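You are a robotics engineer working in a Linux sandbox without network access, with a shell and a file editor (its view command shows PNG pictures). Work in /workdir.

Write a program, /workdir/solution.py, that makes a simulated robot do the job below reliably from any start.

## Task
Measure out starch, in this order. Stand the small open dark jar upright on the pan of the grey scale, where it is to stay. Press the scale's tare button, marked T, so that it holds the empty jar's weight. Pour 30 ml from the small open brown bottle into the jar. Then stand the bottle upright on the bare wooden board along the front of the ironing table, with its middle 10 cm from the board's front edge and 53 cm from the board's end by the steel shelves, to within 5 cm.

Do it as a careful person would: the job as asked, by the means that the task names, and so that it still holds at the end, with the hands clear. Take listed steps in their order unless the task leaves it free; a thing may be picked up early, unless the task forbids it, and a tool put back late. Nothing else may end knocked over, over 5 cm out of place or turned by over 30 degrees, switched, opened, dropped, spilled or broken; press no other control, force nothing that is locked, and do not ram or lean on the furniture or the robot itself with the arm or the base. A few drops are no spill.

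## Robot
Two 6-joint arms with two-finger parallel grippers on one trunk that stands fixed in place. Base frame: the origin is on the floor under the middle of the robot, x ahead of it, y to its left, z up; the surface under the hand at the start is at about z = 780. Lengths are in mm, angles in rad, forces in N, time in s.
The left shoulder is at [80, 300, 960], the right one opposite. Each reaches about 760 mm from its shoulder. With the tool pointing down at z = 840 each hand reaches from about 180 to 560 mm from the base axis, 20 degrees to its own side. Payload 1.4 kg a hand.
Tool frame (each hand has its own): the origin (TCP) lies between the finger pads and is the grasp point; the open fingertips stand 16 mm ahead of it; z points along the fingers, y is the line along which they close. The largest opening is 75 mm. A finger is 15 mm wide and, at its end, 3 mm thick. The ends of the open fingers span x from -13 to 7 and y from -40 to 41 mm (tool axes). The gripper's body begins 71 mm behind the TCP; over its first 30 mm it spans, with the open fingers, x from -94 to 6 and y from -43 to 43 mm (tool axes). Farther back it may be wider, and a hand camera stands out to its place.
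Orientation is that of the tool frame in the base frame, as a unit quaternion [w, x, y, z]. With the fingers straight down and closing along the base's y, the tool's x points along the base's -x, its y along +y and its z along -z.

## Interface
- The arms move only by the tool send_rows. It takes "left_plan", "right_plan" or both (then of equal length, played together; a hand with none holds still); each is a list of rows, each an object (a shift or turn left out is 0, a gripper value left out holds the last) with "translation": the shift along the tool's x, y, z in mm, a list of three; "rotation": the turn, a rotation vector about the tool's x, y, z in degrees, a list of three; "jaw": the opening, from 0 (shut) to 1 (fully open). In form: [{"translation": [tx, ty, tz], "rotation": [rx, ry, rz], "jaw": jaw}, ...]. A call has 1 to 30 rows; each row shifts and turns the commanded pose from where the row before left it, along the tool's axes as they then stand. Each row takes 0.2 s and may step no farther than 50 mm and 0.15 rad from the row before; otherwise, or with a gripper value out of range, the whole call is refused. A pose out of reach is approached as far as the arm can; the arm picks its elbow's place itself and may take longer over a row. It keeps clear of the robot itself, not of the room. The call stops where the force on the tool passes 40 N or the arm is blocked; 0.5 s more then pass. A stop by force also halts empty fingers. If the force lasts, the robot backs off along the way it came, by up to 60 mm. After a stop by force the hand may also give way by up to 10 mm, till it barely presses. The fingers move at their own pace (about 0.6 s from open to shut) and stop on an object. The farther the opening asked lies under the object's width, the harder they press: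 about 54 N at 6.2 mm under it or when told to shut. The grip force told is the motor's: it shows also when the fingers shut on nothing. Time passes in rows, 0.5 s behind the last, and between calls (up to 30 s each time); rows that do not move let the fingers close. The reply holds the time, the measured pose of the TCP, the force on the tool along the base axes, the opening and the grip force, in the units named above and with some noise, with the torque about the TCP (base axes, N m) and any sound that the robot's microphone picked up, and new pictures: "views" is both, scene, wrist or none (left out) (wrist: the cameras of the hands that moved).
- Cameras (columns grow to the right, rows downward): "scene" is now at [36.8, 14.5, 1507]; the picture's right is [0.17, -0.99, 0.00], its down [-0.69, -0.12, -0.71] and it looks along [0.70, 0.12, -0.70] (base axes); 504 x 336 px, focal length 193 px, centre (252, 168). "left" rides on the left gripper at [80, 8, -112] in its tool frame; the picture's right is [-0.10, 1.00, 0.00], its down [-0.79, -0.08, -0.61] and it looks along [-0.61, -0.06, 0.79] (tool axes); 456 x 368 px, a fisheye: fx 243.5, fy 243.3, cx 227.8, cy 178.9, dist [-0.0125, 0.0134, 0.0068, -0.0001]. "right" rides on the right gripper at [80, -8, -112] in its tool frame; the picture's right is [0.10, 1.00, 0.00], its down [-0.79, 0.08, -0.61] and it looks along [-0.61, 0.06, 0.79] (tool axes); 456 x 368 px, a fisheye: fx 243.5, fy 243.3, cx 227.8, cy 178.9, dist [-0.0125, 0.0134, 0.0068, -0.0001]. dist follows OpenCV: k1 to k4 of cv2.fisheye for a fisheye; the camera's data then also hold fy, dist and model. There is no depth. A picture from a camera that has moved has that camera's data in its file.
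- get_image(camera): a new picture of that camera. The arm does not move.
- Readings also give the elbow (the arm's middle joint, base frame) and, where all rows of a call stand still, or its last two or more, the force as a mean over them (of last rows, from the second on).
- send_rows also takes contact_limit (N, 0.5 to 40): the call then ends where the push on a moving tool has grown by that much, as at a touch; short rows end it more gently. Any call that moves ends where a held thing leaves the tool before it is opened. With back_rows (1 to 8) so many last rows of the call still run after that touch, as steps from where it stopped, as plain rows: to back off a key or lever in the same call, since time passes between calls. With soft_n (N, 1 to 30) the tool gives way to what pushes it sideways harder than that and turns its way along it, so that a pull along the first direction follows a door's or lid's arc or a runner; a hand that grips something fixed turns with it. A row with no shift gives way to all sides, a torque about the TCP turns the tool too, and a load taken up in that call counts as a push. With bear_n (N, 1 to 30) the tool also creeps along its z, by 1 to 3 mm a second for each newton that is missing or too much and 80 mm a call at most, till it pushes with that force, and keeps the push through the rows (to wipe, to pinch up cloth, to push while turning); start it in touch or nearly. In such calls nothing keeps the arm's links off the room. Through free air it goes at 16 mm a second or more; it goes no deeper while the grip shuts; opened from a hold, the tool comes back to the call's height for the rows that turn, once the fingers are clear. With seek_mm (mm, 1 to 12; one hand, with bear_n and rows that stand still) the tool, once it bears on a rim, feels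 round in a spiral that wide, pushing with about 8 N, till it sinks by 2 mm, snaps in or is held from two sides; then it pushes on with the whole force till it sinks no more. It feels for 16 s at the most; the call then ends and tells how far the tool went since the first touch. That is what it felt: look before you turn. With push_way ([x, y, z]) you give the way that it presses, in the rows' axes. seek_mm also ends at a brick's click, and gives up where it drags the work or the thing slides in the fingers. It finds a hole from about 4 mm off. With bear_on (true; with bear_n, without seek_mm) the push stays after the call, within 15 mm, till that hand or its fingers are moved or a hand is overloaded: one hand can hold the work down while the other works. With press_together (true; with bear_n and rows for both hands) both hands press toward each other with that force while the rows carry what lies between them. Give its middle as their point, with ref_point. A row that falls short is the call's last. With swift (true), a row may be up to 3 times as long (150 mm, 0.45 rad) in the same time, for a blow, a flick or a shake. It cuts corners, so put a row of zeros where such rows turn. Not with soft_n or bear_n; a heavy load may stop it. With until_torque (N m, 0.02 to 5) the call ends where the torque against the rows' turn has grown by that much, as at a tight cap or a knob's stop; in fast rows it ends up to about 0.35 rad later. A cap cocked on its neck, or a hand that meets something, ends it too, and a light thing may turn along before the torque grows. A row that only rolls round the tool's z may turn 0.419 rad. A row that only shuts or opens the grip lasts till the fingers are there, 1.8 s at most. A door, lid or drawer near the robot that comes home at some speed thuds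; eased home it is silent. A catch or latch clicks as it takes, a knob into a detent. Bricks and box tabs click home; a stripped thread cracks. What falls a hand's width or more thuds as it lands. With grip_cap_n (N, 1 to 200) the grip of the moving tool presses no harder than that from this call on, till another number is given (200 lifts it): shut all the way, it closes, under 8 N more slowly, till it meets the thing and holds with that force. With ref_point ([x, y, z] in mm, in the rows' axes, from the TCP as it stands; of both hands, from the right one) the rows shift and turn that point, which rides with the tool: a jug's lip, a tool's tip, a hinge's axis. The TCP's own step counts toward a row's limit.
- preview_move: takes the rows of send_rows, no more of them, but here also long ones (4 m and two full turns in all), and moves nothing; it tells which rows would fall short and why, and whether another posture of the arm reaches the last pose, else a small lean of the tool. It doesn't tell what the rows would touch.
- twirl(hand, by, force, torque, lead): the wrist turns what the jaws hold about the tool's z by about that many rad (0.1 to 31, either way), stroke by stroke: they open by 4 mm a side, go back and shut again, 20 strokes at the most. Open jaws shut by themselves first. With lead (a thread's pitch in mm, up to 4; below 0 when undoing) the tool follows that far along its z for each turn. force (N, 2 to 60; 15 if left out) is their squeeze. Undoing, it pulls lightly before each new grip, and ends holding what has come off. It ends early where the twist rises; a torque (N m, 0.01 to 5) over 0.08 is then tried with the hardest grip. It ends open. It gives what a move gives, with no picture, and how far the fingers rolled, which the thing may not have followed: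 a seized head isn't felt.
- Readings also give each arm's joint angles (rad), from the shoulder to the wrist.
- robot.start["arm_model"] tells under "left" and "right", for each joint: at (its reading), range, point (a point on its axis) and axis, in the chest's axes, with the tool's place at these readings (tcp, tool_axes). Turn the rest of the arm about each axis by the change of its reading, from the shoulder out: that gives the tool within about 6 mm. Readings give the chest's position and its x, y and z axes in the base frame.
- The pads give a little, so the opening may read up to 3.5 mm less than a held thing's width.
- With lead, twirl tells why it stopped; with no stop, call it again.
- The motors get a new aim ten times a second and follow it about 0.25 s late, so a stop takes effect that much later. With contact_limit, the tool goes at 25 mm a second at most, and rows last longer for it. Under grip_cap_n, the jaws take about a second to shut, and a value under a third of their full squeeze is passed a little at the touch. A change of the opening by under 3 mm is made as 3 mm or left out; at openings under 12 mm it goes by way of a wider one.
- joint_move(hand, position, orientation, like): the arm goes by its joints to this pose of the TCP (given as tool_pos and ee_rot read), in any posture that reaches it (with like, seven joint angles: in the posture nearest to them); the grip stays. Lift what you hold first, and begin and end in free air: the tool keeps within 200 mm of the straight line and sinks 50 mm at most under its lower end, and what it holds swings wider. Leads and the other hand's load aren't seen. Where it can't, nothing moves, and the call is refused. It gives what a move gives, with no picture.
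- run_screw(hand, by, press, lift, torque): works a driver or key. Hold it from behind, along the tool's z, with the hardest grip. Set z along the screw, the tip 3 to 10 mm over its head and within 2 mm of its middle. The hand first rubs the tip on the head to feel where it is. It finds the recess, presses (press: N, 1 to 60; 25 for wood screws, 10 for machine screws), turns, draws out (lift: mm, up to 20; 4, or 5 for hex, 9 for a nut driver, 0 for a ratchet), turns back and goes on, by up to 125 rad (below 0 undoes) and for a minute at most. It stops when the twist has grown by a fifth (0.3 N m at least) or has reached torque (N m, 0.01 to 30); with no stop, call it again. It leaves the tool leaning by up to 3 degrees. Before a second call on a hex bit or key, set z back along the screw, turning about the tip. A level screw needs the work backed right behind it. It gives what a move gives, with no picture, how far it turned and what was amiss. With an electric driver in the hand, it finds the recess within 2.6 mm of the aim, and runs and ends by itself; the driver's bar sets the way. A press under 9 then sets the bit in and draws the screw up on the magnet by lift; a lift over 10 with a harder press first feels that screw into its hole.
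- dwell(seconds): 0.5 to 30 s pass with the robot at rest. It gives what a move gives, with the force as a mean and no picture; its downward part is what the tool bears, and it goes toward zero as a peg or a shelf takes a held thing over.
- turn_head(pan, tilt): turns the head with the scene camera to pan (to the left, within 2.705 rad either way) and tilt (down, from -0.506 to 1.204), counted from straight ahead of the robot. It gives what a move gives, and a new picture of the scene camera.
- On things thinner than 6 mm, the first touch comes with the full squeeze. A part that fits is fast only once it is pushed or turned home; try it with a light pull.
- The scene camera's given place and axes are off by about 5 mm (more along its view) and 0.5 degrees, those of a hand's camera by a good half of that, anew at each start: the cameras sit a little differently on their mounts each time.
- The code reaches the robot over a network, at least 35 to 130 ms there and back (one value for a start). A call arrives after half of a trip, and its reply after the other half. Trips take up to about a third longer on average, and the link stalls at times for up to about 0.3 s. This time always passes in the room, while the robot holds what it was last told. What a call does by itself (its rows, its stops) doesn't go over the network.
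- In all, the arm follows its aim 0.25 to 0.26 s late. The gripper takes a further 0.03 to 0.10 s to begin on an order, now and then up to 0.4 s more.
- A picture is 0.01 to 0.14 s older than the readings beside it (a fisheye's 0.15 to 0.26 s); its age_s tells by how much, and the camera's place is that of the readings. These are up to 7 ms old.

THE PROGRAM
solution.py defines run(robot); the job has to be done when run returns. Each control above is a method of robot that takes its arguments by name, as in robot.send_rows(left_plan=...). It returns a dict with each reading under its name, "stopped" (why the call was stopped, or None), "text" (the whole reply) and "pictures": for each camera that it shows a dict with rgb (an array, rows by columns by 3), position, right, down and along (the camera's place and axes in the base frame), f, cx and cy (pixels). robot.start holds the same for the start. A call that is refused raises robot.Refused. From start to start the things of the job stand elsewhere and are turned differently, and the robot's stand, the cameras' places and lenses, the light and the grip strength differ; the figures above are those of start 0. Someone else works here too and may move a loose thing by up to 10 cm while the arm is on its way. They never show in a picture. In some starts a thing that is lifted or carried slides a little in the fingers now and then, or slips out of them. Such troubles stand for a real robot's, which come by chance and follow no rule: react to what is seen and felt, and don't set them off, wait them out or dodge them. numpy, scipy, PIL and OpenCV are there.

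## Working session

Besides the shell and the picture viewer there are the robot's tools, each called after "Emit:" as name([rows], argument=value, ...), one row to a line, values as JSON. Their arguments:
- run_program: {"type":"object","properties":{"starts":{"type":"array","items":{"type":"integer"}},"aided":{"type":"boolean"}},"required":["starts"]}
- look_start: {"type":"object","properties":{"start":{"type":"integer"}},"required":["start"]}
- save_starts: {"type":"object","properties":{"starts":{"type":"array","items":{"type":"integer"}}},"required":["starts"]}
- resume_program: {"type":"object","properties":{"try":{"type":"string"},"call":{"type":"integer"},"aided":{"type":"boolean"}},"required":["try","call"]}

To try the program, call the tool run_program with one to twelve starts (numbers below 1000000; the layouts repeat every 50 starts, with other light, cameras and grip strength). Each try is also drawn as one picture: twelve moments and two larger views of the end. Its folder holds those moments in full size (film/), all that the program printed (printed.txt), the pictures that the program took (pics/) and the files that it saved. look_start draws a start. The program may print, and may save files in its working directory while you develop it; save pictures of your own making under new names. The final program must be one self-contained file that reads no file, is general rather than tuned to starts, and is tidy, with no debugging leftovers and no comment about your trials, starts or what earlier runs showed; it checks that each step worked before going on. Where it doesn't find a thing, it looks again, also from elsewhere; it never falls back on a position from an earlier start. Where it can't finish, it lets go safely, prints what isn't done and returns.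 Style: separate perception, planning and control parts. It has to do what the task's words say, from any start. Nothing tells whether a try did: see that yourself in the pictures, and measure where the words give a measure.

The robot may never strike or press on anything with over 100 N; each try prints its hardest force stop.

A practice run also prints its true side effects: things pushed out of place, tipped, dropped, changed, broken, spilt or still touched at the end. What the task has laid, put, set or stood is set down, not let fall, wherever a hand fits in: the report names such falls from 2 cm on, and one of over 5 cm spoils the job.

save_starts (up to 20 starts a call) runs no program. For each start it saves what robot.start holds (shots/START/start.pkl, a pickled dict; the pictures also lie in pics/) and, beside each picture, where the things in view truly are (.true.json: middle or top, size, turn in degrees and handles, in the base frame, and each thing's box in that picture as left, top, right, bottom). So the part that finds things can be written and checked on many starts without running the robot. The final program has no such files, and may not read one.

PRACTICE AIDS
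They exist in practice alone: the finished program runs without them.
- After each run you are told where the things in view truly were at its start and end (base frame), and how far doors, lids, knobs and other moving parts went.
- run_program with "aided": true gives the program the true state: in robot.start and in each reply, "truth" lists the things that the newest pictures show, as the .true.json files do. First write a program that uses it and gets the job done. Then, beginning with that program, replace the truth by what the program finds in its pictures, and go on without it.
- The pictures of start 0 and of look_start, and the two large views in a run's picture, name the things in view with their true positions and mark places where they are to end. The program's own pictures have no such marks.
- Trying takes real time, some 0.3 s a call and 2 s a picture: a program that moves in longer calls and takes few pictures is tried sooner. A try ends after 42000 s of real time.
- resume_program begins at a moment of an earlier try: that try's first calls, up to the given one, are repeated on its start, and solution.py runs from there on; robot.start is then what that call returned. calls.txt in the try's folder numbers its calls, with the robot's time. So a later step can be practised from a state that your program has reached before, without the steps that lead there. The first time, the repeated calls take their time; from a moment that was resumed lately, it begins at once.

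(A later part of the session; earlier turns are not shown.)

View /workdir/v/b.png

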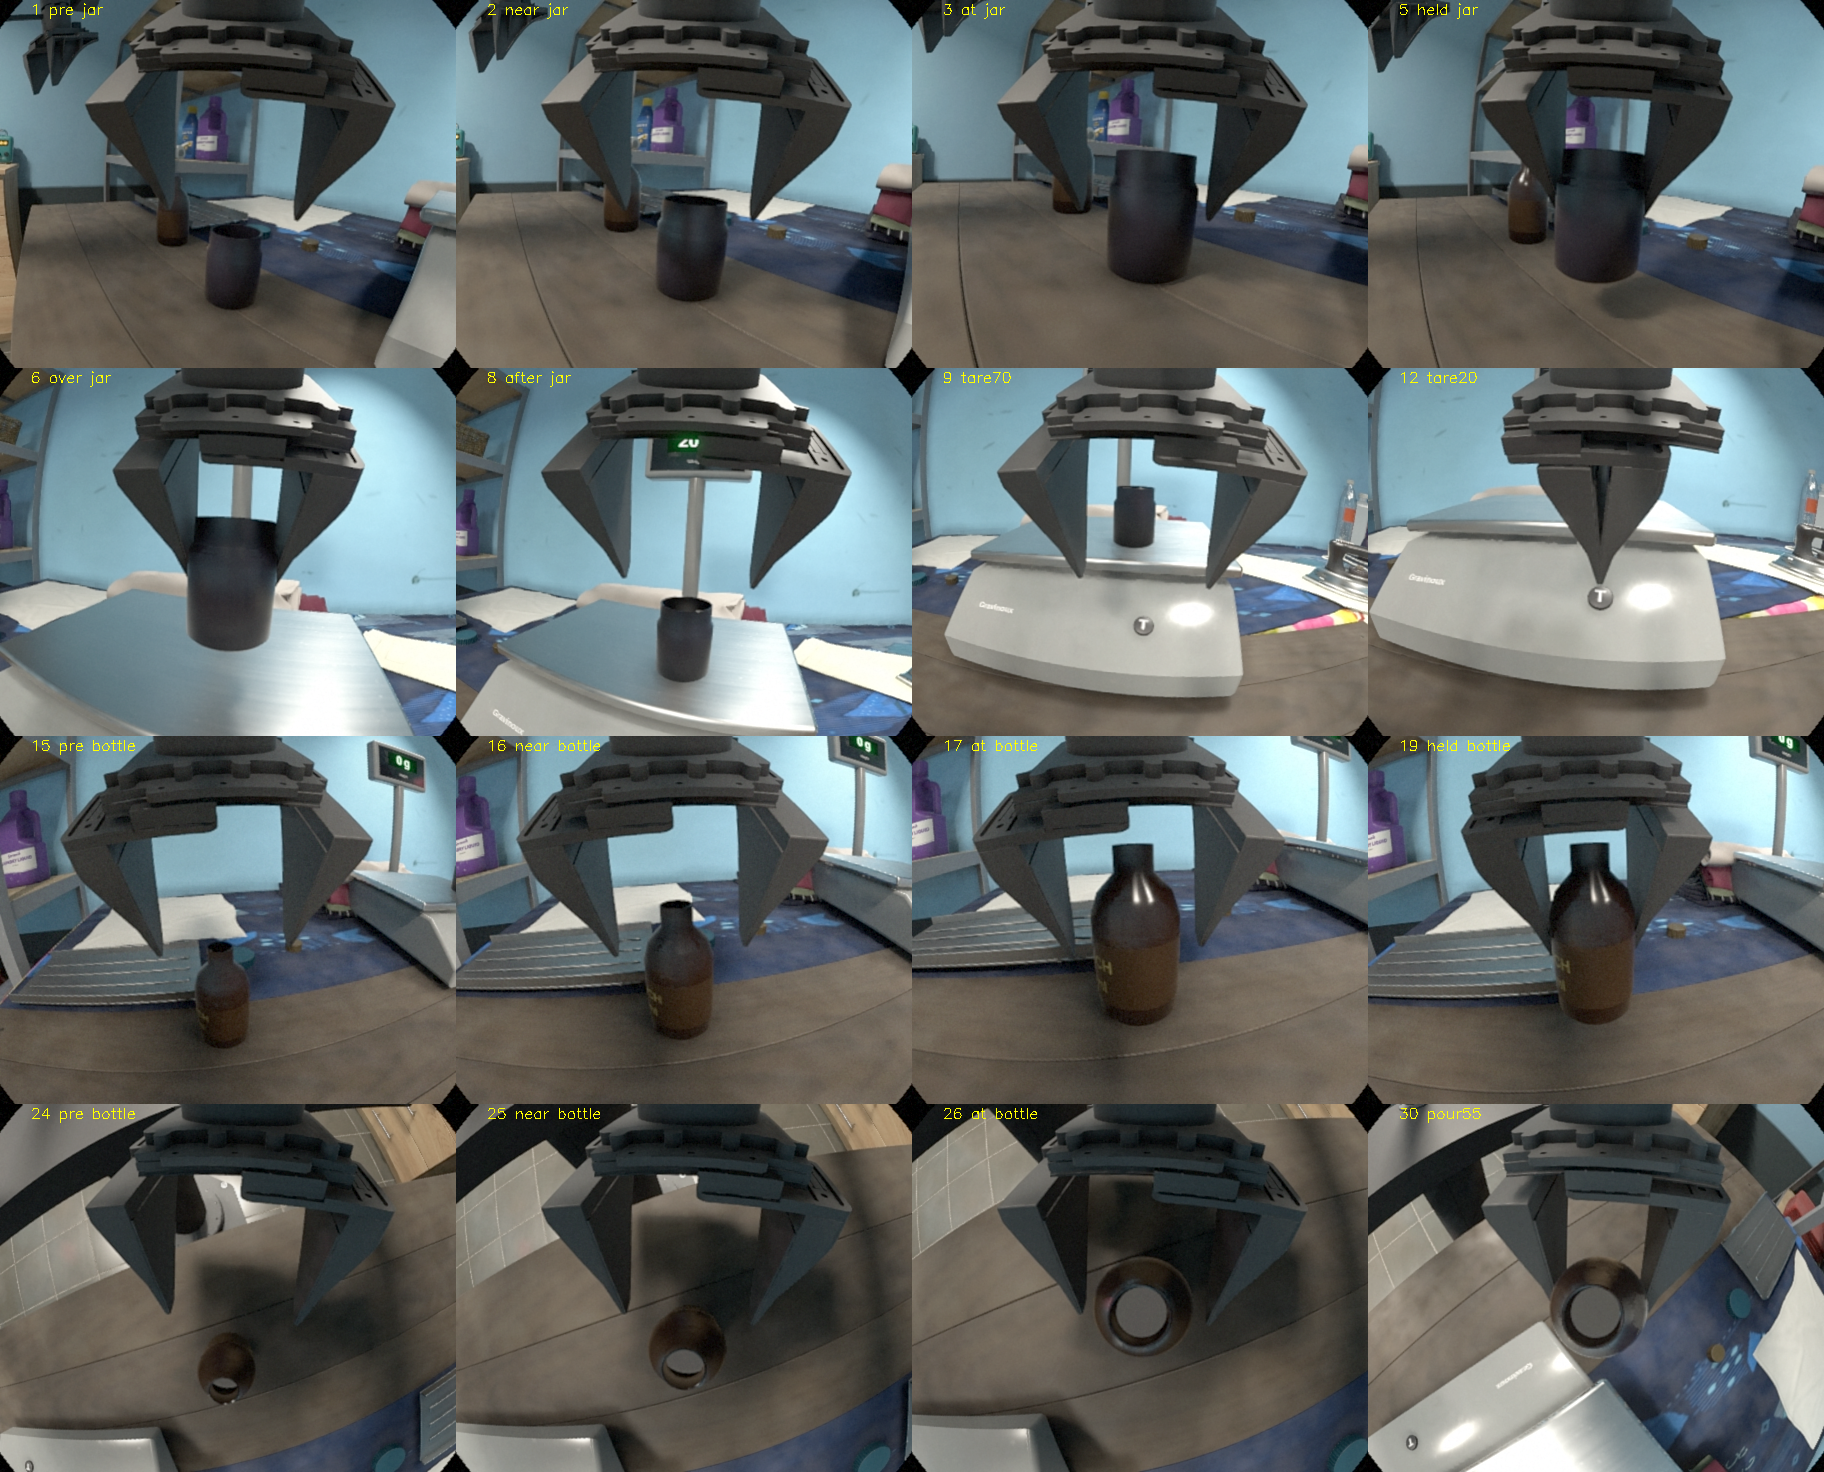

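View /workdir/v/a.png

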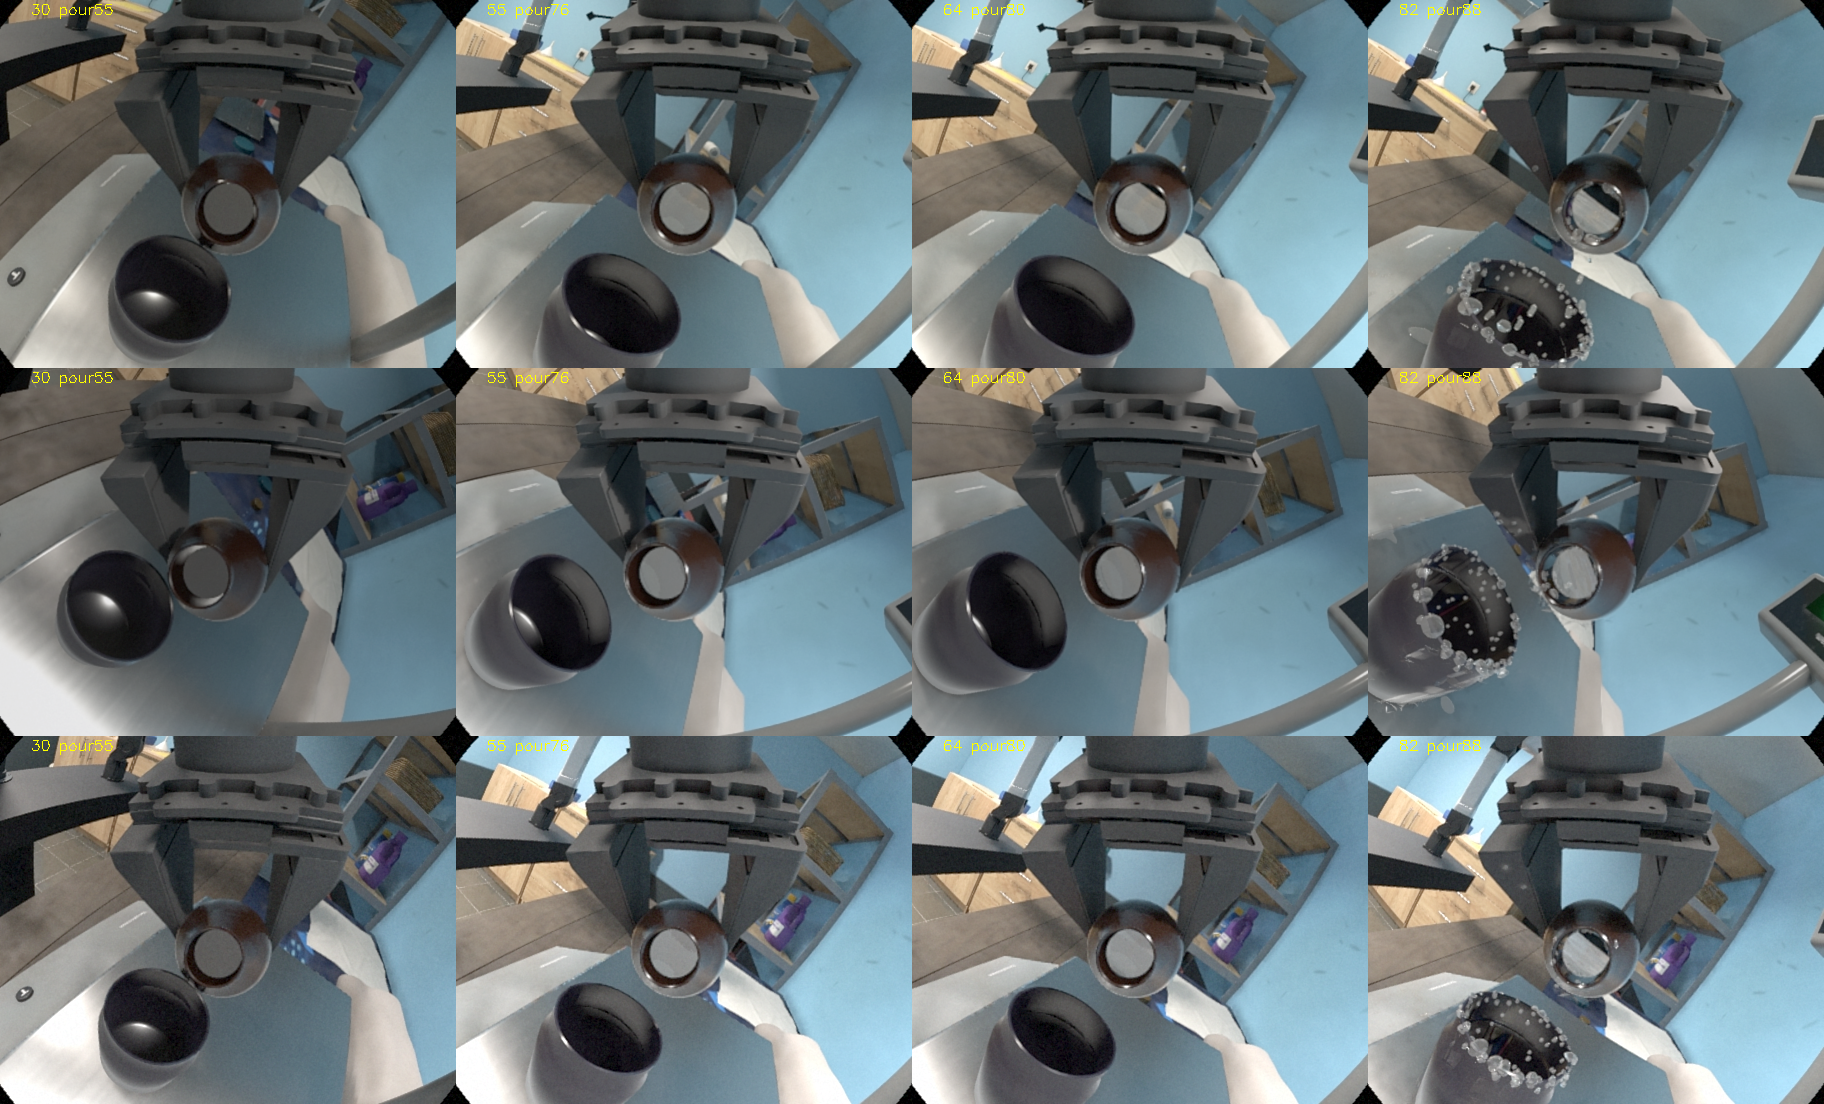

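```bash
cd /workdir; ls; ls src dev runs; cat src/a_head.py; cat src/c_plan.py
```

```text
dev
pics
runs
shots
solution.py
src
start0
tools_show.py
v
dev:
base0.py
cam.py
disp.py
kin.py
kin2.py
lm.py
mont.py
t1.py
t10.py
t2.py
t3.py
t4.py
t5.py
t6.py
t7.py
t8.py
t9.py
x1.py
zoom.py

runs:
003_start0
004_start0
005_start0
005_start13
005_start17
005_start9

src:
a_head.py
c_plan.py
d_ctrl.py
"""Measure out starch: jar on the scale, tare, pour 30 ml, bottle to its place on the board.

Lengths are in mm, angles in rad unless a name says otherwise.  The file has four parts:
shared geometry, perception, planning and control; the job itself is at the end.
"""
from dataclasses import dataclass, replace

import cv2
import numpy as np
from scipy import ndimage
from scipy.optimize import least_squares
from scipy.spatial.transform import Rotation

rad = np.radians
UP = np.array([0.0, 0.0, 1.0])
TABLE_Z = 780.0


class Trouble(Exception):
    """A step that could not be done."""


# ======================================================================================
# Geometry shared by all parts
# ======================================================================================

def unit(v):
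    return v / np.maximum(np.linalg.norm(v, axis=-1, keepdims=True), 1e-12)


def turn(vector):
    return Rotation.from_rotvec(vector).as_matrix()


def turn_vector(matrix):
    return Rotation.from_matrix(matrix).as_rotvec()


def angle_between(a, b):
    return float(np.arccos(np.clip(unit(a) @ unit(b), -1.0, 1.0)))


def turn_onto(a, b):
    """The shortest turn that takes direction a to direction b."""
    return turn(unit(np.cross(a, b)) * angle_between(a, b))


def level(heading):
    return np.array([np.cos(heading), np.sin(heading), 0.0])


@dataclass(frozen=True)
class Pose:
    p: np.ndarray
    R: np.ndarray

    def __matmul__(self, other):
        return Pose(self.p + self.R @ other.p, self.R @ other.R)

    def inverse(self):
        return Pose(-self.R.T @ self.p, self.R.T)

    def apply(self, points):
        return np.asarray(points, float) @ self.R.T + self.p

    def local(self, points):
        return (np.asarray(points, float) - self.p) @ self.R

    def shifted(self, by):
        return Pose(self.p + by, self.R)

    def backed(self, by):
        return self.shifted(-by * self.R[:, 2])

    def toward(self, other, share):
        return Pose(self.p + share * (other.p - self.p), self.R @ turn(share * turn_vector(self.R.T @ other.R)))

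    def gap_to(self, other):
        """Distance and angle to another pose."""
        return np.linalg.norm(other.p - self.p), np.linalg.norm(turn_vector(self.R.T @ other.R))

    @property
    def axis(self):
        return self.R[:, 2]


def standing(x, y, z=TABLE_Z):
    return Pose(np.array([x, y, z], float), np.eye(3))


def aim(heading, pitch):
    """Tool axes with the fingers pitched down from a heading, closing level, the camera below."""
    z = level(heading) * np.cos(pitch) - UP * np.sin(pitch)
    y = np.cross(UP, level(heading))
    return np.column_stack([np.cross(y, z), y, z])


@dataclass(frozen=True)
class Vessel:
    """An open solid of revolution; its pose has the origin in the middle of its foot."""
    name: str
    profile: tuple

    @property
    def height(self):
        return self.profile[-1][1]

    @property
    def radius(self):
        return max(r for r, _ in self.profile)

    @property
    def mouth(self):
        return self.profile[-1][0]

    def surface(self):
        around = level_ring(12)
        return np.concatenate([around * r + UP * z for r, z in self.profile])


def level_ring(count):
    angles = np.arange(count) * 2 * np.pi / count
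    return np.column_stack([np.cos(angles), np.sin(angles), np.zeros(count)])


JAR = Vessel("jar", ((22.0, 0.0), (25.0, 15.0), (25.0, 50.0), (23.0, 68.0)))
BOTTLE = Vessel("bottle", ((22.0, 0.0), (24.0, 4.0), (24.0, 35.0), (24.0, 64.0), (19.0, 76.0), (12.0, 84.0), (12.0, 98.0)))

# The scale's frame: origin in the middle of the pan's top, x to the back, z square to the pan.
PAN_HALF = np.array([112.0, 157.0])
BODY_FRONT, BODY_HALF = -200.0, 148.0
TARE_AT = np.array([-164.0, -60.0, -39.0])
TARE_PUSH = unit(np.array([0.51, 0.0, -0.86]))
DISPLAY_AT = np.array([147.0, 0.0, 262.0])


@dataclass(frozen=True)
class Board:
    """The bare board: its front corner by the shelves and the heading from there to the back."""
    corner: np.ndarray
    heading: float
    depth: float = 285.0

    @property
    def pose(self):
        return Pose(np.array([*self.corner, TABLE_Z]), turn(UP * self.heading))

    def spot(self, from_front, from_end):
        return self.pose.apply([from_front, -from_end, 0.0])


def finger_outline(gap, side):
    """Corners of one finger in the tool frame: a wedge from the palm to the tip."""
    inner = side * gap / 2
    return np.array([[x, inner + side * y, z] for x, y, z in (
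        (7, 0, 16), (-13, 0, 16), (7, 3, 16), (-13, 3, 16),
        (6, 0, -70), (6, 25, -70), (-95, 0, -70), (-95, 25, -70))], float)


# ======================================================================================
# Planning
# ======================================================================================

class Kinematics:
    """Closed-form kinematics of one arm: a turning base, three pitch joints, a swing and a roll."""

    def __init__(self, model, chest):
        used = [i for i, (low, high) in enumerate(model["range"]) if high > low]
        self.zero = np.array(model["at"])[used]
        self.limits = np.array(model["range"])[used]
        points = np.array(model["point"])[used] + chest
        axes = unit(np.array(model["axis"])[used])
        tool = Pose(np.array(model["tcp"]) + chest, Rotation.from_matrix(np.array(model["tool_axes"]).T).as_matrix())
        wrist = points[5] + axes[5] * ((points[4] - points[5]) @ axes[5])
        ahead = np.cross(axes[1], UP)
        links = np.diff([points[1], points[2], points[3], wrist], axis=0)
        self.root = np.array([points[0, 0], points[0, 1], points[1, 2]])
        self.shoulder_ahead = (points[1] - self.root) @ ahead
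        self.lengths = np.hypot(links @ ahead, links[:, 2])
        self.wrist = tool.local(wrist)
        self.signs = np.sign([axes[0, 2], 1, 1, 1, axes[4] @ ahead, axes[5] @ tool.axis])
        self.home = self._solve(tool)[0]

    def _solve(self, pose):
        wrist = pose.apply(self.wrist)
        heading = np.arctan2(wrist[1] - self.root[1], wrist[0] - self.root[0])
        ahead = level(heading)
        aside = np.array([-ahead[1], ahead[0], 0.0])
        dip = np.arctan2(-pose.axis[2], pose.axis @ ahead)
        swing = np.arcsin(np.clip(pose.axis @ aside, -1.0, 1.0))
        swing_axis = ahead * np.sin(dip) + UP * np.cos(dip)
        roll = np.arctan2(pose.R[:, 1] @ swing_axis, -pose.R[:, 0] @ swing_axis)
        upper, fore, last = self.lengths
        knuckle = wrist - last * (ahead * np.cos(dip) - UP * np.sin(dip))
        shoulder = self.root + self.shoulder_ahead * ahead
        reach = knuckle - shoulder
        span = np.hypot(reach @ ahead, reach[2])
        bend = np.arccos(np.clip((span ** 2 - upper ** 2 - fore ** 2) / (2 * upper * fore), -1.0, 1.0))
        rise = np.arctan2(reach[2], reach @ ahead) + np.arctan2(fore * np.sin(bend), upper + fore * np.cos(bend))
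        elbow = shoulder + upper * (ahead * np.cos(rise) + UP * np.sin(rise))
        angles = np.array([heading, -rise, bend, dip + rise - bend, swing, roll])
        return angles, upper + fore - span, (elbow, knuckle, wrist, swing_axis)

    def posture(self, pose):
        return self._solve(pose)[0]

    def room(self, pose):
        """How far a pose lies inside the reach (degrees to a joint's end, or mm of arm to spare), and balls
        (x, y, z, radius) that cover the forearm and wrist there."""
        angles, spare, (elbow, knuckle, wrist, swing_axis) = self._solve(pose)
        readings = self.zero + self.signs * (angles - self.home)
        slack = np.degrees(np.minimum(readings - self.limits[:, 0], self.limits[:, 1] - readings)).min()
        balls = [[*(elbow + (knuckle - elbow) * share), 38.0] for share in np.linspace(0.0, 1.0, 6)]
        balls += [[*wrist, 36.0], [*(wrist + 50.0 * swing_axis), 38.0], [*((wrist + knuckle) / 2), 36.0]]
        return min(slack, spare), np.array(balls)

    def pose(self, angles):
        heading, droop, bend, cock, swing, roll = angles
        ahead = level(heading)
        wrist = self.root + self.shoulder_ahead * ahead
        for length, dip in zip(self.lengths, np.cumsum([droop, bend, cock])):
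            wrist = wrist + length * (ahead * np.cos(dip) - UP * np.sin(dip))
        R = aim(heading, droop + bend + cock) @ turn([-swing, 0.0, 0.0]) @ turn([0.0, 0.0, roll])
        return Pose(wrist - R @ self.wrist, R)

    def heading_to(self, point):
        return np.arctan2(point[1] - self.root[1], point[0] - self.root[0])


def hand_balls(gap):
    """Balls (x, y, z, radius) in the tool frame that cover the fingers, the body and the camera."""
    balls = []
    for z in np.linspace(-65.0, 14.0, 7):
        share = (16.0 - z) / 81.0
        far = np.interp(z, [-60, -50, -30, 0, 16], [-98, -75, -48, -20, -13])
        thick = 1.5 + 11.0 * share
        for x in np.linspace(far + thick, 6.0 - thick, 2 + int(4 * share)):
            balls += [[x, side * (gap / 2 + thick), z, thick] for side in (-1, 1)]
    for z, half in ((-80.0, max(45.0, gap / 2 + 27.0)), (-100.0, 45.0)):
        balls += [[x, y, z, 11.0] for x in np.linspace(-88.0, -4.0, 6) for y in np.linspace(10 - half, half - 10, 6)]
    balls += [[-44.0, 0.0, z, 31.0] for z in np.linspace(-125.0, -200.0, 4)]
    balls += [[x, 0.0, -125.0, 9.0] for x in np.linspace(-5.0, 60.0, 5)]
    balls += [[83.0, y, -121.0, 18.0] for y in (-8.0, 8.0)]
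    return np.array(balls)


def box_distance(points, low, high):
    out = np.maximum(np.asarray(low) - points, points - np.asarray(high))
    return np.linalg.norm(np.maximum(out, 0.0), axis=1) + np.minimum(out.max(axis=1), 0.0)


def vessel_distance(points, vessel, pose):
    local = pose.local(points)
    out = np.column_stack([np.hypot(local[:, 0], local[:, 1]) - vessel.radius, local[:, 2] - vessel.height])
    return np.linalg.norm(np.maximum(out, 0.0), axis=1) + np.minimum(out.max(axis=1), 0.0)


class Room:
    """What is known of the workplace, and how near a set of balls comes to it."""

    def __init__(self, board, scale, vessels):
        self.board, self.scale, self.vessels = board, scale, dict(vessels)

    def with_vessel(self, vessel, pose):
        return Room(self.board, self.scale, {**self.vessels, vessel: pose})

    def clearance(self, balls, skip=None, floors=True):
        """The least gap to the furniture and to the vessels but one; floors=False leaves out table and pan."""
        points, far = balls[:, :3], 3000.0
        on_board, on_scale = self.board.pose.local(points), self.scale.local(points)
        beside = self.board.pose.local(self.scale.p)[1] - 220.0
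        gaps = [
            box_distance(points, [-far, -405.0, 835.0], [162.0, 405.0, 895.0]),
            box_distance(on_board, [self.board.depth, -far, -far], [far, far, 12.0]),
            box_distance(on_board, [self.board.depth, -far, -far], [far, beside, 170.0]),
            box_distance(on_board, [100.0, 15.0, -far], [far, far, far]),
            box_distance(on_scale, [105.0, -110.0, -far], [far, 110.0, 330.0]),
        ]
        slope = (on_scale - TARE_AT) @ -TARE_PUSH
        body = np.maximum(box_distance(on_scale, [BODY_FRONT, -BODY_HALF, -far], [far, BODY_HALF, -14.0]), slope)
        pan = box_distance(on_scale, [*-PAN_HALF, -14.0], [*PAN_HALF, 0.0])
        gaps.append(body)
        if floors:
            gaps += [pan, box_distance(on_board, [0.0, -far, -far], [far, far, 0.0])]
        gaps += [vessel_distance(points, v, pose) for v, pose in self.vessels.items() if v is not skip]
        return float((np.min(gaps, axis=0) - balls[:, 3]).min())


@dataclass(frozen=True)
class Grip:
    """How a hand holds a vessel by its sides. Flipped, the camera is above and the palm clear of the mouth."""
    pitch: float
    height: float
    flipped: bool = False
    heading: float = 0.0

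    def tool_pose(self, foot):
        R = aim(self.heading, self.pitch) @ (np.diag([-1.0, -1.0, 1.0]) if self.flipped else np.eye(3))
        return Pose(foot.p + self.height * foot.axis, turn_onto(UP, foot.axis) @ R)


@dataclass(frozen=True)
class Load:
    """A held vessel and its pose in the tool frame."""
    vessel: Vessel
    pose: Pose


STANDOFF = 95.0
LIFT = 35.0
LEAST_ROOM = 6.0
LEAST_GAP = 8.0


class Planner:
    """Poses and paths for one arm."""

    def __init__(self, kinematics):
        self.kin = kinematics
        self.open_hand, self.full_hand = hand_balls(75.0), hand_balls(49.0)

    def margins(self, room, pose, load=None, skip=None, resting=False):
        """Room in the joints and gap to the surroundings at a pose. A resting load may touch what it stands on."""
        slack, arm = self.kin.room(pose)
        if slack < 0.0:
            return slack, -np.inf
        hand = self.full_hand if load else self.open_hand
        skip = load.vessel if load else skip
        gap = room.clearance(np.vstack([arm, np.column_stack([pose.apply(hand[:, :3]), hand[:, 3]])]), skip)
        if load:
            skin = (pose @ load.pose).apply(load.vessel.surface())
            gap = min(gap, room.clearance(np.column_stack([skin, np.zeros(len(skin))]), skip, floors=not resting))
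        return slack, gap

    def grip_score(self, room, vessel, foot, grip):
        """How safely a grip can be reached, closed and lifted (or lowered, opened and left); below 0 it cannot."""
        at = grip.tool_pose(foot)
        slack, gap = np.inf, np.inf
        for pose in (at, at.backed(STANDOFF), at.backed(STANDOFF / 2), at.shifted(UP * LIFT)):
            slack, gap = np.minimum((slack, gap), self.margins(room, pose, skip=vessel))
            if slack < LEAST_ROOM or gap < LEAST_GAP:
                return -1.0
        return min(slack - LEAST_ROOM, 16.0) + min(gap - LEAST_GAP, 22.0)

    def best_grip(self, room, vessel, foot, styles):
        """The best (score, grip) of some styles, over all headings. Earlier styles are preferred."""
        outward = self.kin.heading_to(foot.p)
        best = (-1.0, None)
        for rank, style in enumerate(styles):
            usual, offsets = (-70, range(-130, -44, 5)) if style.flipped else (0, range(-90, 91, 10))
            for offset in offsets:
                grip = replace(style, heading=outward + rad(offset))
                score = self.grip_score(room, vessel, foot, grip)
                if score >= 0.0:
                    score = max(score + 12.0 - 1.5 * rank - 0.08 * abs(offset - usual), 0.0)
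                    best = max(best, (score, grip), key=lambda entry: entry[0])
        return best

    def sweep(self, start, goal, count):
        """Poses from start to goal with all joints moving evenly."""
        first, last = self.kin.posture(start), self.kin.posture(goal)
        return [self.kin.pose(first + (last - first) * share) for share in np.linspace(0.0, 1.0, count)]

    def route(self, room, start, goal, load=None, skip=None, most_tilt=np.pi):
        """The poses to sweep through on the way to a goal: straight there if that is clear, else over the top."""
        def raised(pose, by):
            for inward in (0.0, 40.0, 80.0, 120.0):
                high = pose.shifted(UP * by - inward * level(self.kin.heading_to(pose.p)))
                if self.kin.room(high)[0] >= LEAST_ROOM:
                    return high
            return pose

        def least_gap(stops):
            least = np.inf
            for a, b in zip(stops, stops[1:]):
                for pose in self.sweep(a, b, 12):
                    if load and angle_between((pose @ load.pose).axis, UP) > most_tilt:
                        return -np.inf
                    allowance = max(0.0, 18.0 - 0.25 * min(start.gap_to(pose)[0], goal.gap_to(pose)[0]))
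                    least = min(least, self.margins(room, pose, load, skip)[1] + allowance)
            return least

        best = (-np.inf, None)
        for top in (0.0, 880.0, 920.0, 960.0, 1000.0, 1040.0, 1080.0):
            stops = [start] + [raised(end, top - end.p[2]) for end in (start, goal) if top > end.p[2] + 10.0] + [goal]
            best = max(best, (least_gap(stops), stops), key=lambda entry: entry[0])
            if best[0] >= 28.0:
                break
        if best[0] < LEAST_GAP:
            raise Trouble("there is no clear way for the arm")
        return best[1][1:]


@dataclass(frozen=True)
class Pour:
    """The tool's pose for each tilt of the held bottle, with the lip kept over one place."""
    load: Load
    side: float
    heading: float
    lip: np.ndarray

    def tool_pose(self, tilt):
        axis = self.load.pose.axis
        ahead = unit(UP - axis * axis[2])
        spout = ahead * np.cos(self.side) + np.cross(axis, ahead) * np.sin(self.side)
        axis_now = level(self.heading) * np.sin(tilt) + UP * np.cos(tilt)
        spout_now = level(self.heading) * np.cos(tilt) - UP * np.sin(tilt)
        R = (np.column_stack([spout_now, np.cross(axis_now, spout_now), axis_now])
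             @ np.column_stack([spout, np.cross(axis, spout), axis]).T)
        lip = self.load.pose.p + axis * BOTTLE.height + spout * BOTTLE.mouth
        return Pose(self.lip - R @ lip, R)


POUR_TILTS = rad([52.0, 70.0, 85.0, 100.0])
LIP_ABOVE = 24.0
LIP_BEFORE = 5.0


def pour_over(load, side, heading, jar):
    mouth = jar.apply(UP * JAR.height)
    return Pour(load, side, heading, mouth + UP * LIP_ABOVE - level(heading) * LIP_BEFORE)


def plan_pour(planner, room, load):
    """The way of pouring that keeps the hand farthest from the jar and the joints from their ends."""
    jar = room.vessels[JAR]
    best = (-np.inf, None)
    for side in -rad(np.arange(20, 81, 10)):
        for offset in rad(np.arange(-130, -69, 10)):
            pour = pour_over(load, side, planner.kin.heading_to(jar.p) + offset, jar)
            slack, gap = np.min([planner.margins(room, pour.tool_pose(tilt), skip=BOTTLE) for tilt in POUR_TILTS], axis=0)
            best = max(best, (min(slack, gap + 4.0) + 0.1 * min(slack, 25.0), pour), key=lambda entry: entry[0])
    if best[0] < LEAST_ROOM:
        raise Trouble("the jar stands where the arm cannot pour into it")
    return best[1]
```

```bash
cd /workdir; cat src/d_ctrl.py; cat dev/x1.py; cat dev/cam.py; cat dev/zoom.py; cat dev/lm.py; cat dev/disp.py
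```

```text
# ======================================================================================
# Control
# ======================================================================================

ROWS_PER_CALL = 30


class Hand:
    """One arm and its gripper. All moves are sent as steps from the pose that was last measured."""

    def __init__(self, robot, name):
        self.robot, self.name = robot, name
        self.plan = Planner(Kinematics(robot.start["arm_model"][name], np.array(robot.start["chest position"])))
        self.load = None
        self._read(robot.start)

    def _read(self, reply):
        w, x, y, z = reply[self.name + "_ee_rot"]
        self.pose = Pose(np.array(reply[self.name + "_tool_pos"], float), Rotation.from_quat([x, y, z, w]).as_matrix())
        self.force = np.array(reply[self.name + "_wrist_force"], float)
        self.gap = reply[self.name + "_finger_gap"]
        self.stopped = reply["stopped"]
        self.reply = reply

    def _send(self, rows, **options):
        self._read(self.robot.send_rows(**{self.name + "_plan": rows}, **options))

    def follow(self, poses, **options):
        """One row from each pose to the next."""
        steps = [a.inverse() @ b for a, b in zip(poses, poses[1:])]
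        self._send([{"translation": s.p.tolist(), "rotation": np.degrees(turn_vector(s.R)).tolist()} for s in steps], **options)

    def _play(self, path, speed, **options):
        """Follow a finely sampled path at up to speed mm/s, easing in and out. False if the arm was stopped."""
        lengths = [max(d, 250.0 * a) for d, a in (one.gap_to(other) for one, other in zip(path, path[1:]))]
        along = np.concatenate([[0.0], np.cumsum(lengths) + 1e-6 * np.arange(1, len(path))])
        step = min(0.2 * speed, 33.0)
        calls = int(along[-1] // (step * (ROWS_PER_CALL - 6))) + 1
        for begin, end in zip(*(np.linspace(0.0, along[-1], calls + 1)[i:] for i in (0, 1))):
            count = int(np.ceil((end - begin) / step)) + (3 if end - begin > step else 0)
            pace = np.minimum(np.minimum(np.arange(1, count + 1), np.arange(count, 0, -1)), 4.0)
            places = np.interp(begin + (end - begin) * np.cumsum([0.0, *pace]) / pace.sum(), along, np.arange(len(path)))
            index = np.minimum(places.astype(int), len(path) - 2)
            self.follow([path[i].toward(path[i + 1], place - i) for i, place in zip(index, places)], **options)
            if self.stopped:
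                return False
        return True

    def line(self, goal, speed=80.0, **options):
        return self._play([self.pose, goal], speed, **options)

    def settle(self, goal, within=2.0, tries=3):
        """Take out what the soft joints have left between the tool and its goal."""
        for _ in range(tries):
            distance, angle = self.pose.gap_to(goal)
            if (distance < within and angle < rad(0.8)) or not self.line(goal):
                break

    def reach(self, goal, speed=80.0, within=2.0):
        if not self.line(goal, speed):
            raise Trouble(f"the {self.name} arm was stopped: {self.stopped}")
        self.settle(goal, within)

    def travel(self, room, goal, skip=None, within=3.0):
        full = self.load is not None and self.load.vessel is BOTTLE
        for stop in self.plan.route(room, self.pose, goal, self.load, skip, POUR_TILTS[0] + rad(3.0) if full else np.pi):
            if not self._play(self.plan.sweep(self.pose, stop, 40), 80.0 if self.load else 160.0):
                raise Trouble(f"the {self.name} arm was stopped: {self.stopped}")
        self.settle(goal, within)

    def jaws(self, opening, **options):
        self._send([{"jaw": opening}] + [{}] * 3, **options)

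    def wait(self, seconds):
        self._read(self.robot.dwell(seconds=seconds))


np.set_printoptions(precision=1,suppress=True,linewidth=170)
import pickle
def things(r): return {t['name']:t for t in r.get('truth',[])}
def room_of(T):
    b=T['bare front board']['top']; board=Board(np.array([b[0]-140,b[1]+630.]),0.)
    p=T['laundry scale pan']; scale=Pose(np.array(p['top']),turn(UP*rad(p['yaw']+90))@turn([0,-rad(T['laundry scale']['tilt']),0]))
    return Room(board,scale,{JAR:standing(*T['small dark jar']['centre'][:2]),BOTTLE:standing(*T['brown starch bottle']['centre'][:2])})
NAME={JAR:'small dark jar',BOTTLE:'brown starch bottle'}
LOG=[]
def snap(robot,cam,tag,hand=None):
    r=robot.get_image(camera=cam); T=things(r)
    LOG.append(dict(tag=tag,cam=cam,pic=r['pictures'][cam],truth=T,pose=(hand.pose.p,hand.pose.R) if hand else None,gap=hand.gap if hand else None))
    print('snap',len(LOG)-1,tag,cam,{k:(T[v]['centre'],T[v]['tilt']) for k,v in (('jar',NAME[JAR]),('bot',NAME[BOTTLE])) if v in T}); return T
def log(h,tag): print(h.name[0],tag,'t',h.reply['time'],h.pose.p,'F',h.force,'gap',h.gap,h.reply[h.name+'_finger_force'],h.stopped or '', [l for l in h.reply['text'].split('\n') if 'sound' in l or 'reach' in l])
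def pick(robot,h,room,v,styles):
    sc,g=h.plan.best_grip(room,v,room.vessels[v],styles); at=g.tool_pose(room.vessels[v])
    h.travel(room,at.backed(STANDOFF)); log(h,'pre'); T=snap(robot,h.name,'pre '+v.name,h)
    if NAME[v] in T:
        c=T[NAME[v]]['centre']
        if np.hypot(*(room.vessels[v].p[:2]-c[:2]))>10:
            print('MOVED'); room.vessels[v]=standing(*c[:2]); return pick(robot,h,room,v,styles)
    h.reach(at.backed(45)); snap(robot,h.name,'near '+v.name,h)
    h.reach(at); log(h,'at'); snap(robot,h.name,'at '+v.name,h)
    h.jaws(0.0,grip_cap_n=200); log(h,'shut'); h.load=Load(v,h.pose.inverse()@room.vessels[v]); snap(robot,h.name,'shut '+v.name,h)
    h.reach(h.pose.shifted(UP*LIFT),40); log(h,'lifted'); snap(robot,h.name,'held '+v.name,h)
    return g
def place(robot,h,room,foot,g):
    v=h.load.vessel; sc,g=h.plan.best_grip(room,v,foot,[g]); at=g.tool_pose(foot)
    h.travel(room,at.shifted(UP*LIFT)); log(h,'over'); snap(robot,h.name,'over '+v.name,h)
    h.line(at.shifted(UP*16),40); log(h,'down')
    for i in range(12):
        z=h.pose.p[2]; h.line(h.pose.shifted(-UP*4),20); log(h,'  step')
        if i>1 and z-h.pose.p[2]<0.7: break
    h.jaws(1.0); h.load=None; room.vessels[v]=foot; log(h,'open'); snap(robot,h.name,'left '+v.name,h)
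    h.reach(h.pose.backed(STANDOFF)); T=snap(robot,h.name,'after '+v.name,h)
    c=T[NAME[v]]['centre']; room.vessels[v]=standing(c[0],c[1],c[2]-v.height/2)
def run(robot):
    try: job(robot)
    finally: pickle.dump(LOG,open('log.pkl','wb'))
def job(robot):
    L,R=Hand(robot,'left'),Hand(robot,'right'); room=room_of(things(robot.start))
    park={L:Pose(np.array([300,420,1030.]),aim(rad(26),rad(70))),R:Pose(np.array([300,-420,1030.]),aim(rad(-26),rad(70)))}
    for h in (L,R):
        h.line(h.pose.shifted(UP*80)); h.travel(room,park[h])
    robot.turn_head(pan=0.1,tilt=0.9); snap(robot,'scene','survey')
    g=pick(robot,R,room,JAR,[Grip(rad(p),44) for p in(45,40)])
    place(robot,R,room,standing(*room.scale.apply([-55,-40,0])),g)
    h=R; z=room.scale.R@TARE_PUSH; at=Pose(room.scale.apply(TARE_AT)-16*z,aim(np.arctan2(z[1],z[0]),-np.arcsin(z[2])))
    h.travel(room,at.backed(70)); snap(robot,'right','tare70',h); h.jaws(0.0); snap(robot,'right','tare70shut',h); snap(robot,'scene','before tare')
    h.reach(at.backed(20)); snap(robot,'right','tare20',h)
    for i in range(9):
        h.line(h.pose.backed(-4),20); log(h,'  press')
    snap(robot,'right','tare0',h)
    h.reach(at.backed(70)); h.jaws(1.0); snap(robot,'scene','after tare'); h.travel(room,park[R])
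    g=pick(robot,L,room,BOTTLE,[Grip(rad(p),48) for p in(60,70,50)])
    spot=Pose(room.board.spot(125,530),np.eye(3)); place(robot,L,room,spot,g)
    L.travel(room,park[L]); snap(robot,'scene','staged')
    g=pick(robot,R,room,BOTTLE,[Grip(rad(52),43,True)])
    pour=plan_pour(R.plan,room,R.load); print(np.degrees([pour.side,pour.heading]))
    R.travel(room,pour.tool_pose(rad(52)).shifted(UP*40)); snap(robot,'right','prepour',R)
    R.reach(pour.tool_pose(rad(55))); snap(robot,'right','pour55',R); snap(robot,'scene','pour55')
    pic=robot.start['pictures']['scene']; d=unit(room.scale.apply(DISPLAY_AT)-[30,0,1495]); want=unit(np.array([175/pic['f'],-110/pic['f'],1]))
    def res(x):
        al=np.array([np.cos(x[1])*np.cos(x[0]),np.cos(x[1])*np.sin(x[0]),-np.sin(x[1])]); ri=np.array([np.sin(x[0]),-np.cos(x[0]),0]); return np.array([d@ri,d@np.cross(al,ri),d@al])-want
    x=least_squares(res,[.5,.9]).x; print('head',x); robot.turn_head(pan=float(x[0]),tilt=float(min(x[1],1.2)))
    last=55
    for t in (60,64,67,70,*range(71,91)):
        R.follow([pour.tool_pose(rad(a)) for a in np.linspace(last,t,3)]); last=t; log(R,f'tilt {t} '+'%.2f'%(np.degrees(angle_between((R.pose@R.load.pose).axis,UP))))
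        snap(robot,'scene',f'pour{t}a',R); R.wait(2.5); snap(robot,'scene',f'pour{t}b',R)
        if t%4==0: T=snap(robot,'right',f'pour{t}',R)
    R.follow([pour.tool_pose(rad(a)) for a in np.linspace(last,55,9)]); snap(robot,'scene','poured')
    R.reach(pour.tool_pose(rad(52)).shifted(UP*40))
    place(robot,R,room,spot,g)
    R.travel(room,park[R]); robot.turn_head(pan=0.1,tilt=0.9); snap(robot,'scene','end'); print('END')
import numpy as np, json, pickle, cv2
from scipy.spatial.transform import Rotation as Rot
class Cam:
    def __init__(s,p):
        s.pos=np.array(p['position'],float); R=np.column_stack([p['right'],p['down'],p['along']]); s.R=Rot.from_matrix(R).as_matrix()
        s.f=np.array([p['f'],p.get('fy',p['f'])]); s.c=np.array([p['cx'],p['cy']]); s.k=p.get('dist'); s.rgb=p.get('rgb')
    def proj(s,P):
        q=(np.asarray(P,float)-s.pos)@s.R
        if s.k is None: return q[...,:2]/q[...,2:]*s.f+s.c
        r=np.hypot(q[...,0],q[...,1]); t=np.arctan2(r,q[...,2]); t2=t*t; k=s.k
        td=t*(1+t2*(k[0]+t2*(k[1]+t2*(k[2]+t2*k[3]))))
        return q[...,:2]*(td/np.maximum(r,1e-9))[...,None]*s.f+s.c
    def ray(s,uv):
        m=(np.asarray(uv,float)-s.c)/s.f
        if s.k is None: d=np.concatenate([m,np.ones_like(m[...,:1])],-1)
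        else:
            td=np.linalg.norm(m,axis=-1); t=td.copy(); k=s.k
            for _ in range(8): t2=t*t; t=td/(1+t2*(k[0]+t2*(k[1]+t2*(k[2]+t2*k[3]))))
            d=np.concatenate([m*(np.sin(t)/np.maximum(td,1e-9))[...,None],np.cos(t)[...,None]],-1)
        d=d@s.R.T; return d/np.linalg.norm(d,axis=-1,keepdims=True)
    def onz(s,uv,z):
        d=s.ray(uv); return s.pos+d*((z-s.pos[2])/d[...,2])[...,None]
def shot(s): return pickle.load(open(f'/workdir/shots/{s}/start.pkl','rb'))
def truth(s):
    T={}
    for c in ('scene','left','right'):
        for t in json.load(open(f'/workdir/shots/{s}/pics/000_{c}.true.json'))['things']: T.setdefault(t['name'],t)
    return T
from PIL import Image
def load(f):
    p=json.load(open(f+'.json')); p['rgb']=np.array(Image.open(f+'.png').convert('RGB')); return Cam(p)
import sys,cv2,numpy as np
from PIL import Image
def zoom(f,box,k,gamma=.7,grid=10,rot=False):
    a=np.array(Image.open(f).convert('RGB')); x0,y0,x1,y1=box
    im=cv2.resize(a[y0:y1,x0:x1],None,fx=k,fy=k,interpolation=cv2.INTER_CUBIC); im=((im/255.)**gamma*255).astype('u1')
    for x in range(-(-x0//grid)*grid,x1,grid):
        for y in range(-(-y0//grid)*grid,y1,grid):
            p=(int((x-x0+.5)*k),int((y-y0+.5)*k)); cv2.circle(im,p,1,(255,0,0),-1)
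            if y-y0<grid and x%(2*grid)==0: cv2.putText(im,str(x),(p[0]-10,p[1]+12),0,.4,(255,255,0))
            if x-x0<grid and y%(2*grid)==0: cv2.putText(im,str(y),p,0,.4,(255,255,0))
    return im
def sheet(ims,cols,out):
    h=max(i.shape[0] for i in ims);w=max(i.shape[1] for i in ims); W=np.zeros((h*(-(-len(ims)//cols)),w*cols,3),'u1')
    for k,i in enumerate(ims): W[h*(k//cols):h*(k//cols)+i.shape[0],w*(k%cols):w*(k%cols)+i.shape[1]]=i
    Image.fromarray(W).save(out)
import sys,pickle,numpy as np,cv2
from zoom import sheet
def tile(e,i,sc=1):
    a=((e['pic']['rgb']/255.)**.7*255).astype('u1')
    if e['cam']!='scene': a=a[::-1,::-1]
    a=cv2.resize(np.ascontiguousarray(a),None,fx=sc,fy=sc,interpolation=cv2.INTER_CUBIC); cv2.putText(a,f"{i} {e['tag']}",(30,14),0,.5,(255,255,0)); return a
if __name__=='__main__':
    L=pickle.load(open(sys.argv[1]+'/log.pkl','rb')); sheet([tile(L[int(i)],i) for i in sys.argv[3:]],int(sys.argv[2]),'../v/a.png')
import sys,pickle
exec(open('../src/a_head.py').read())
from cam import Cam
from zoom import sheet
def scale_of(T):
    p=T['laundry scale pan']; return Pose(np.array(p['top']),turn(UP*rad(p['yaw']+90))@turn([0,-rad(T['laundry scale']['tilt']),0]))
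def rect(pic,S,step=1.0):
    c=Cam(pic); v,u=np.meshgrid(np.arange(45,-45,-step),np.arange(75,-75,-step),indexing='ij')
    P=S.apply(DISPLAY_AT+u[...,None]*np.array([0,1,0])+v[...,None]*unit(np.array([11,0,98.])))
    uv=c.proj(P).astype('f4'); return cv2.remap(c.rgb,uv[...,0],uv[...,1],cv2.INTER_CUBIC)
if __name__=='__main__':
    ims=[]
    for r in sys.argv[1:]:
        L=pickle.load(open(r+'/log.pkl','rb')); S=scale_of(L[0]['truth']); row=[]
        for e in L:
            if e['cam']=='scene' and (e['tag'].startswith('pour') and e['tag']!='pour55'):
                im=rect(e['pic'],S,1.25); cv2.putText(im,e['tag'][4:]+' %s'%e['truth'].get('brown starch bottle',{}).get('tilt'),(2,10),0,.38,(255,255,0)); row.append(im)
        ims+=row+[row[0]*0]*(-len(row)%13)
    sheet(ims,13,'../v/a.png')
```

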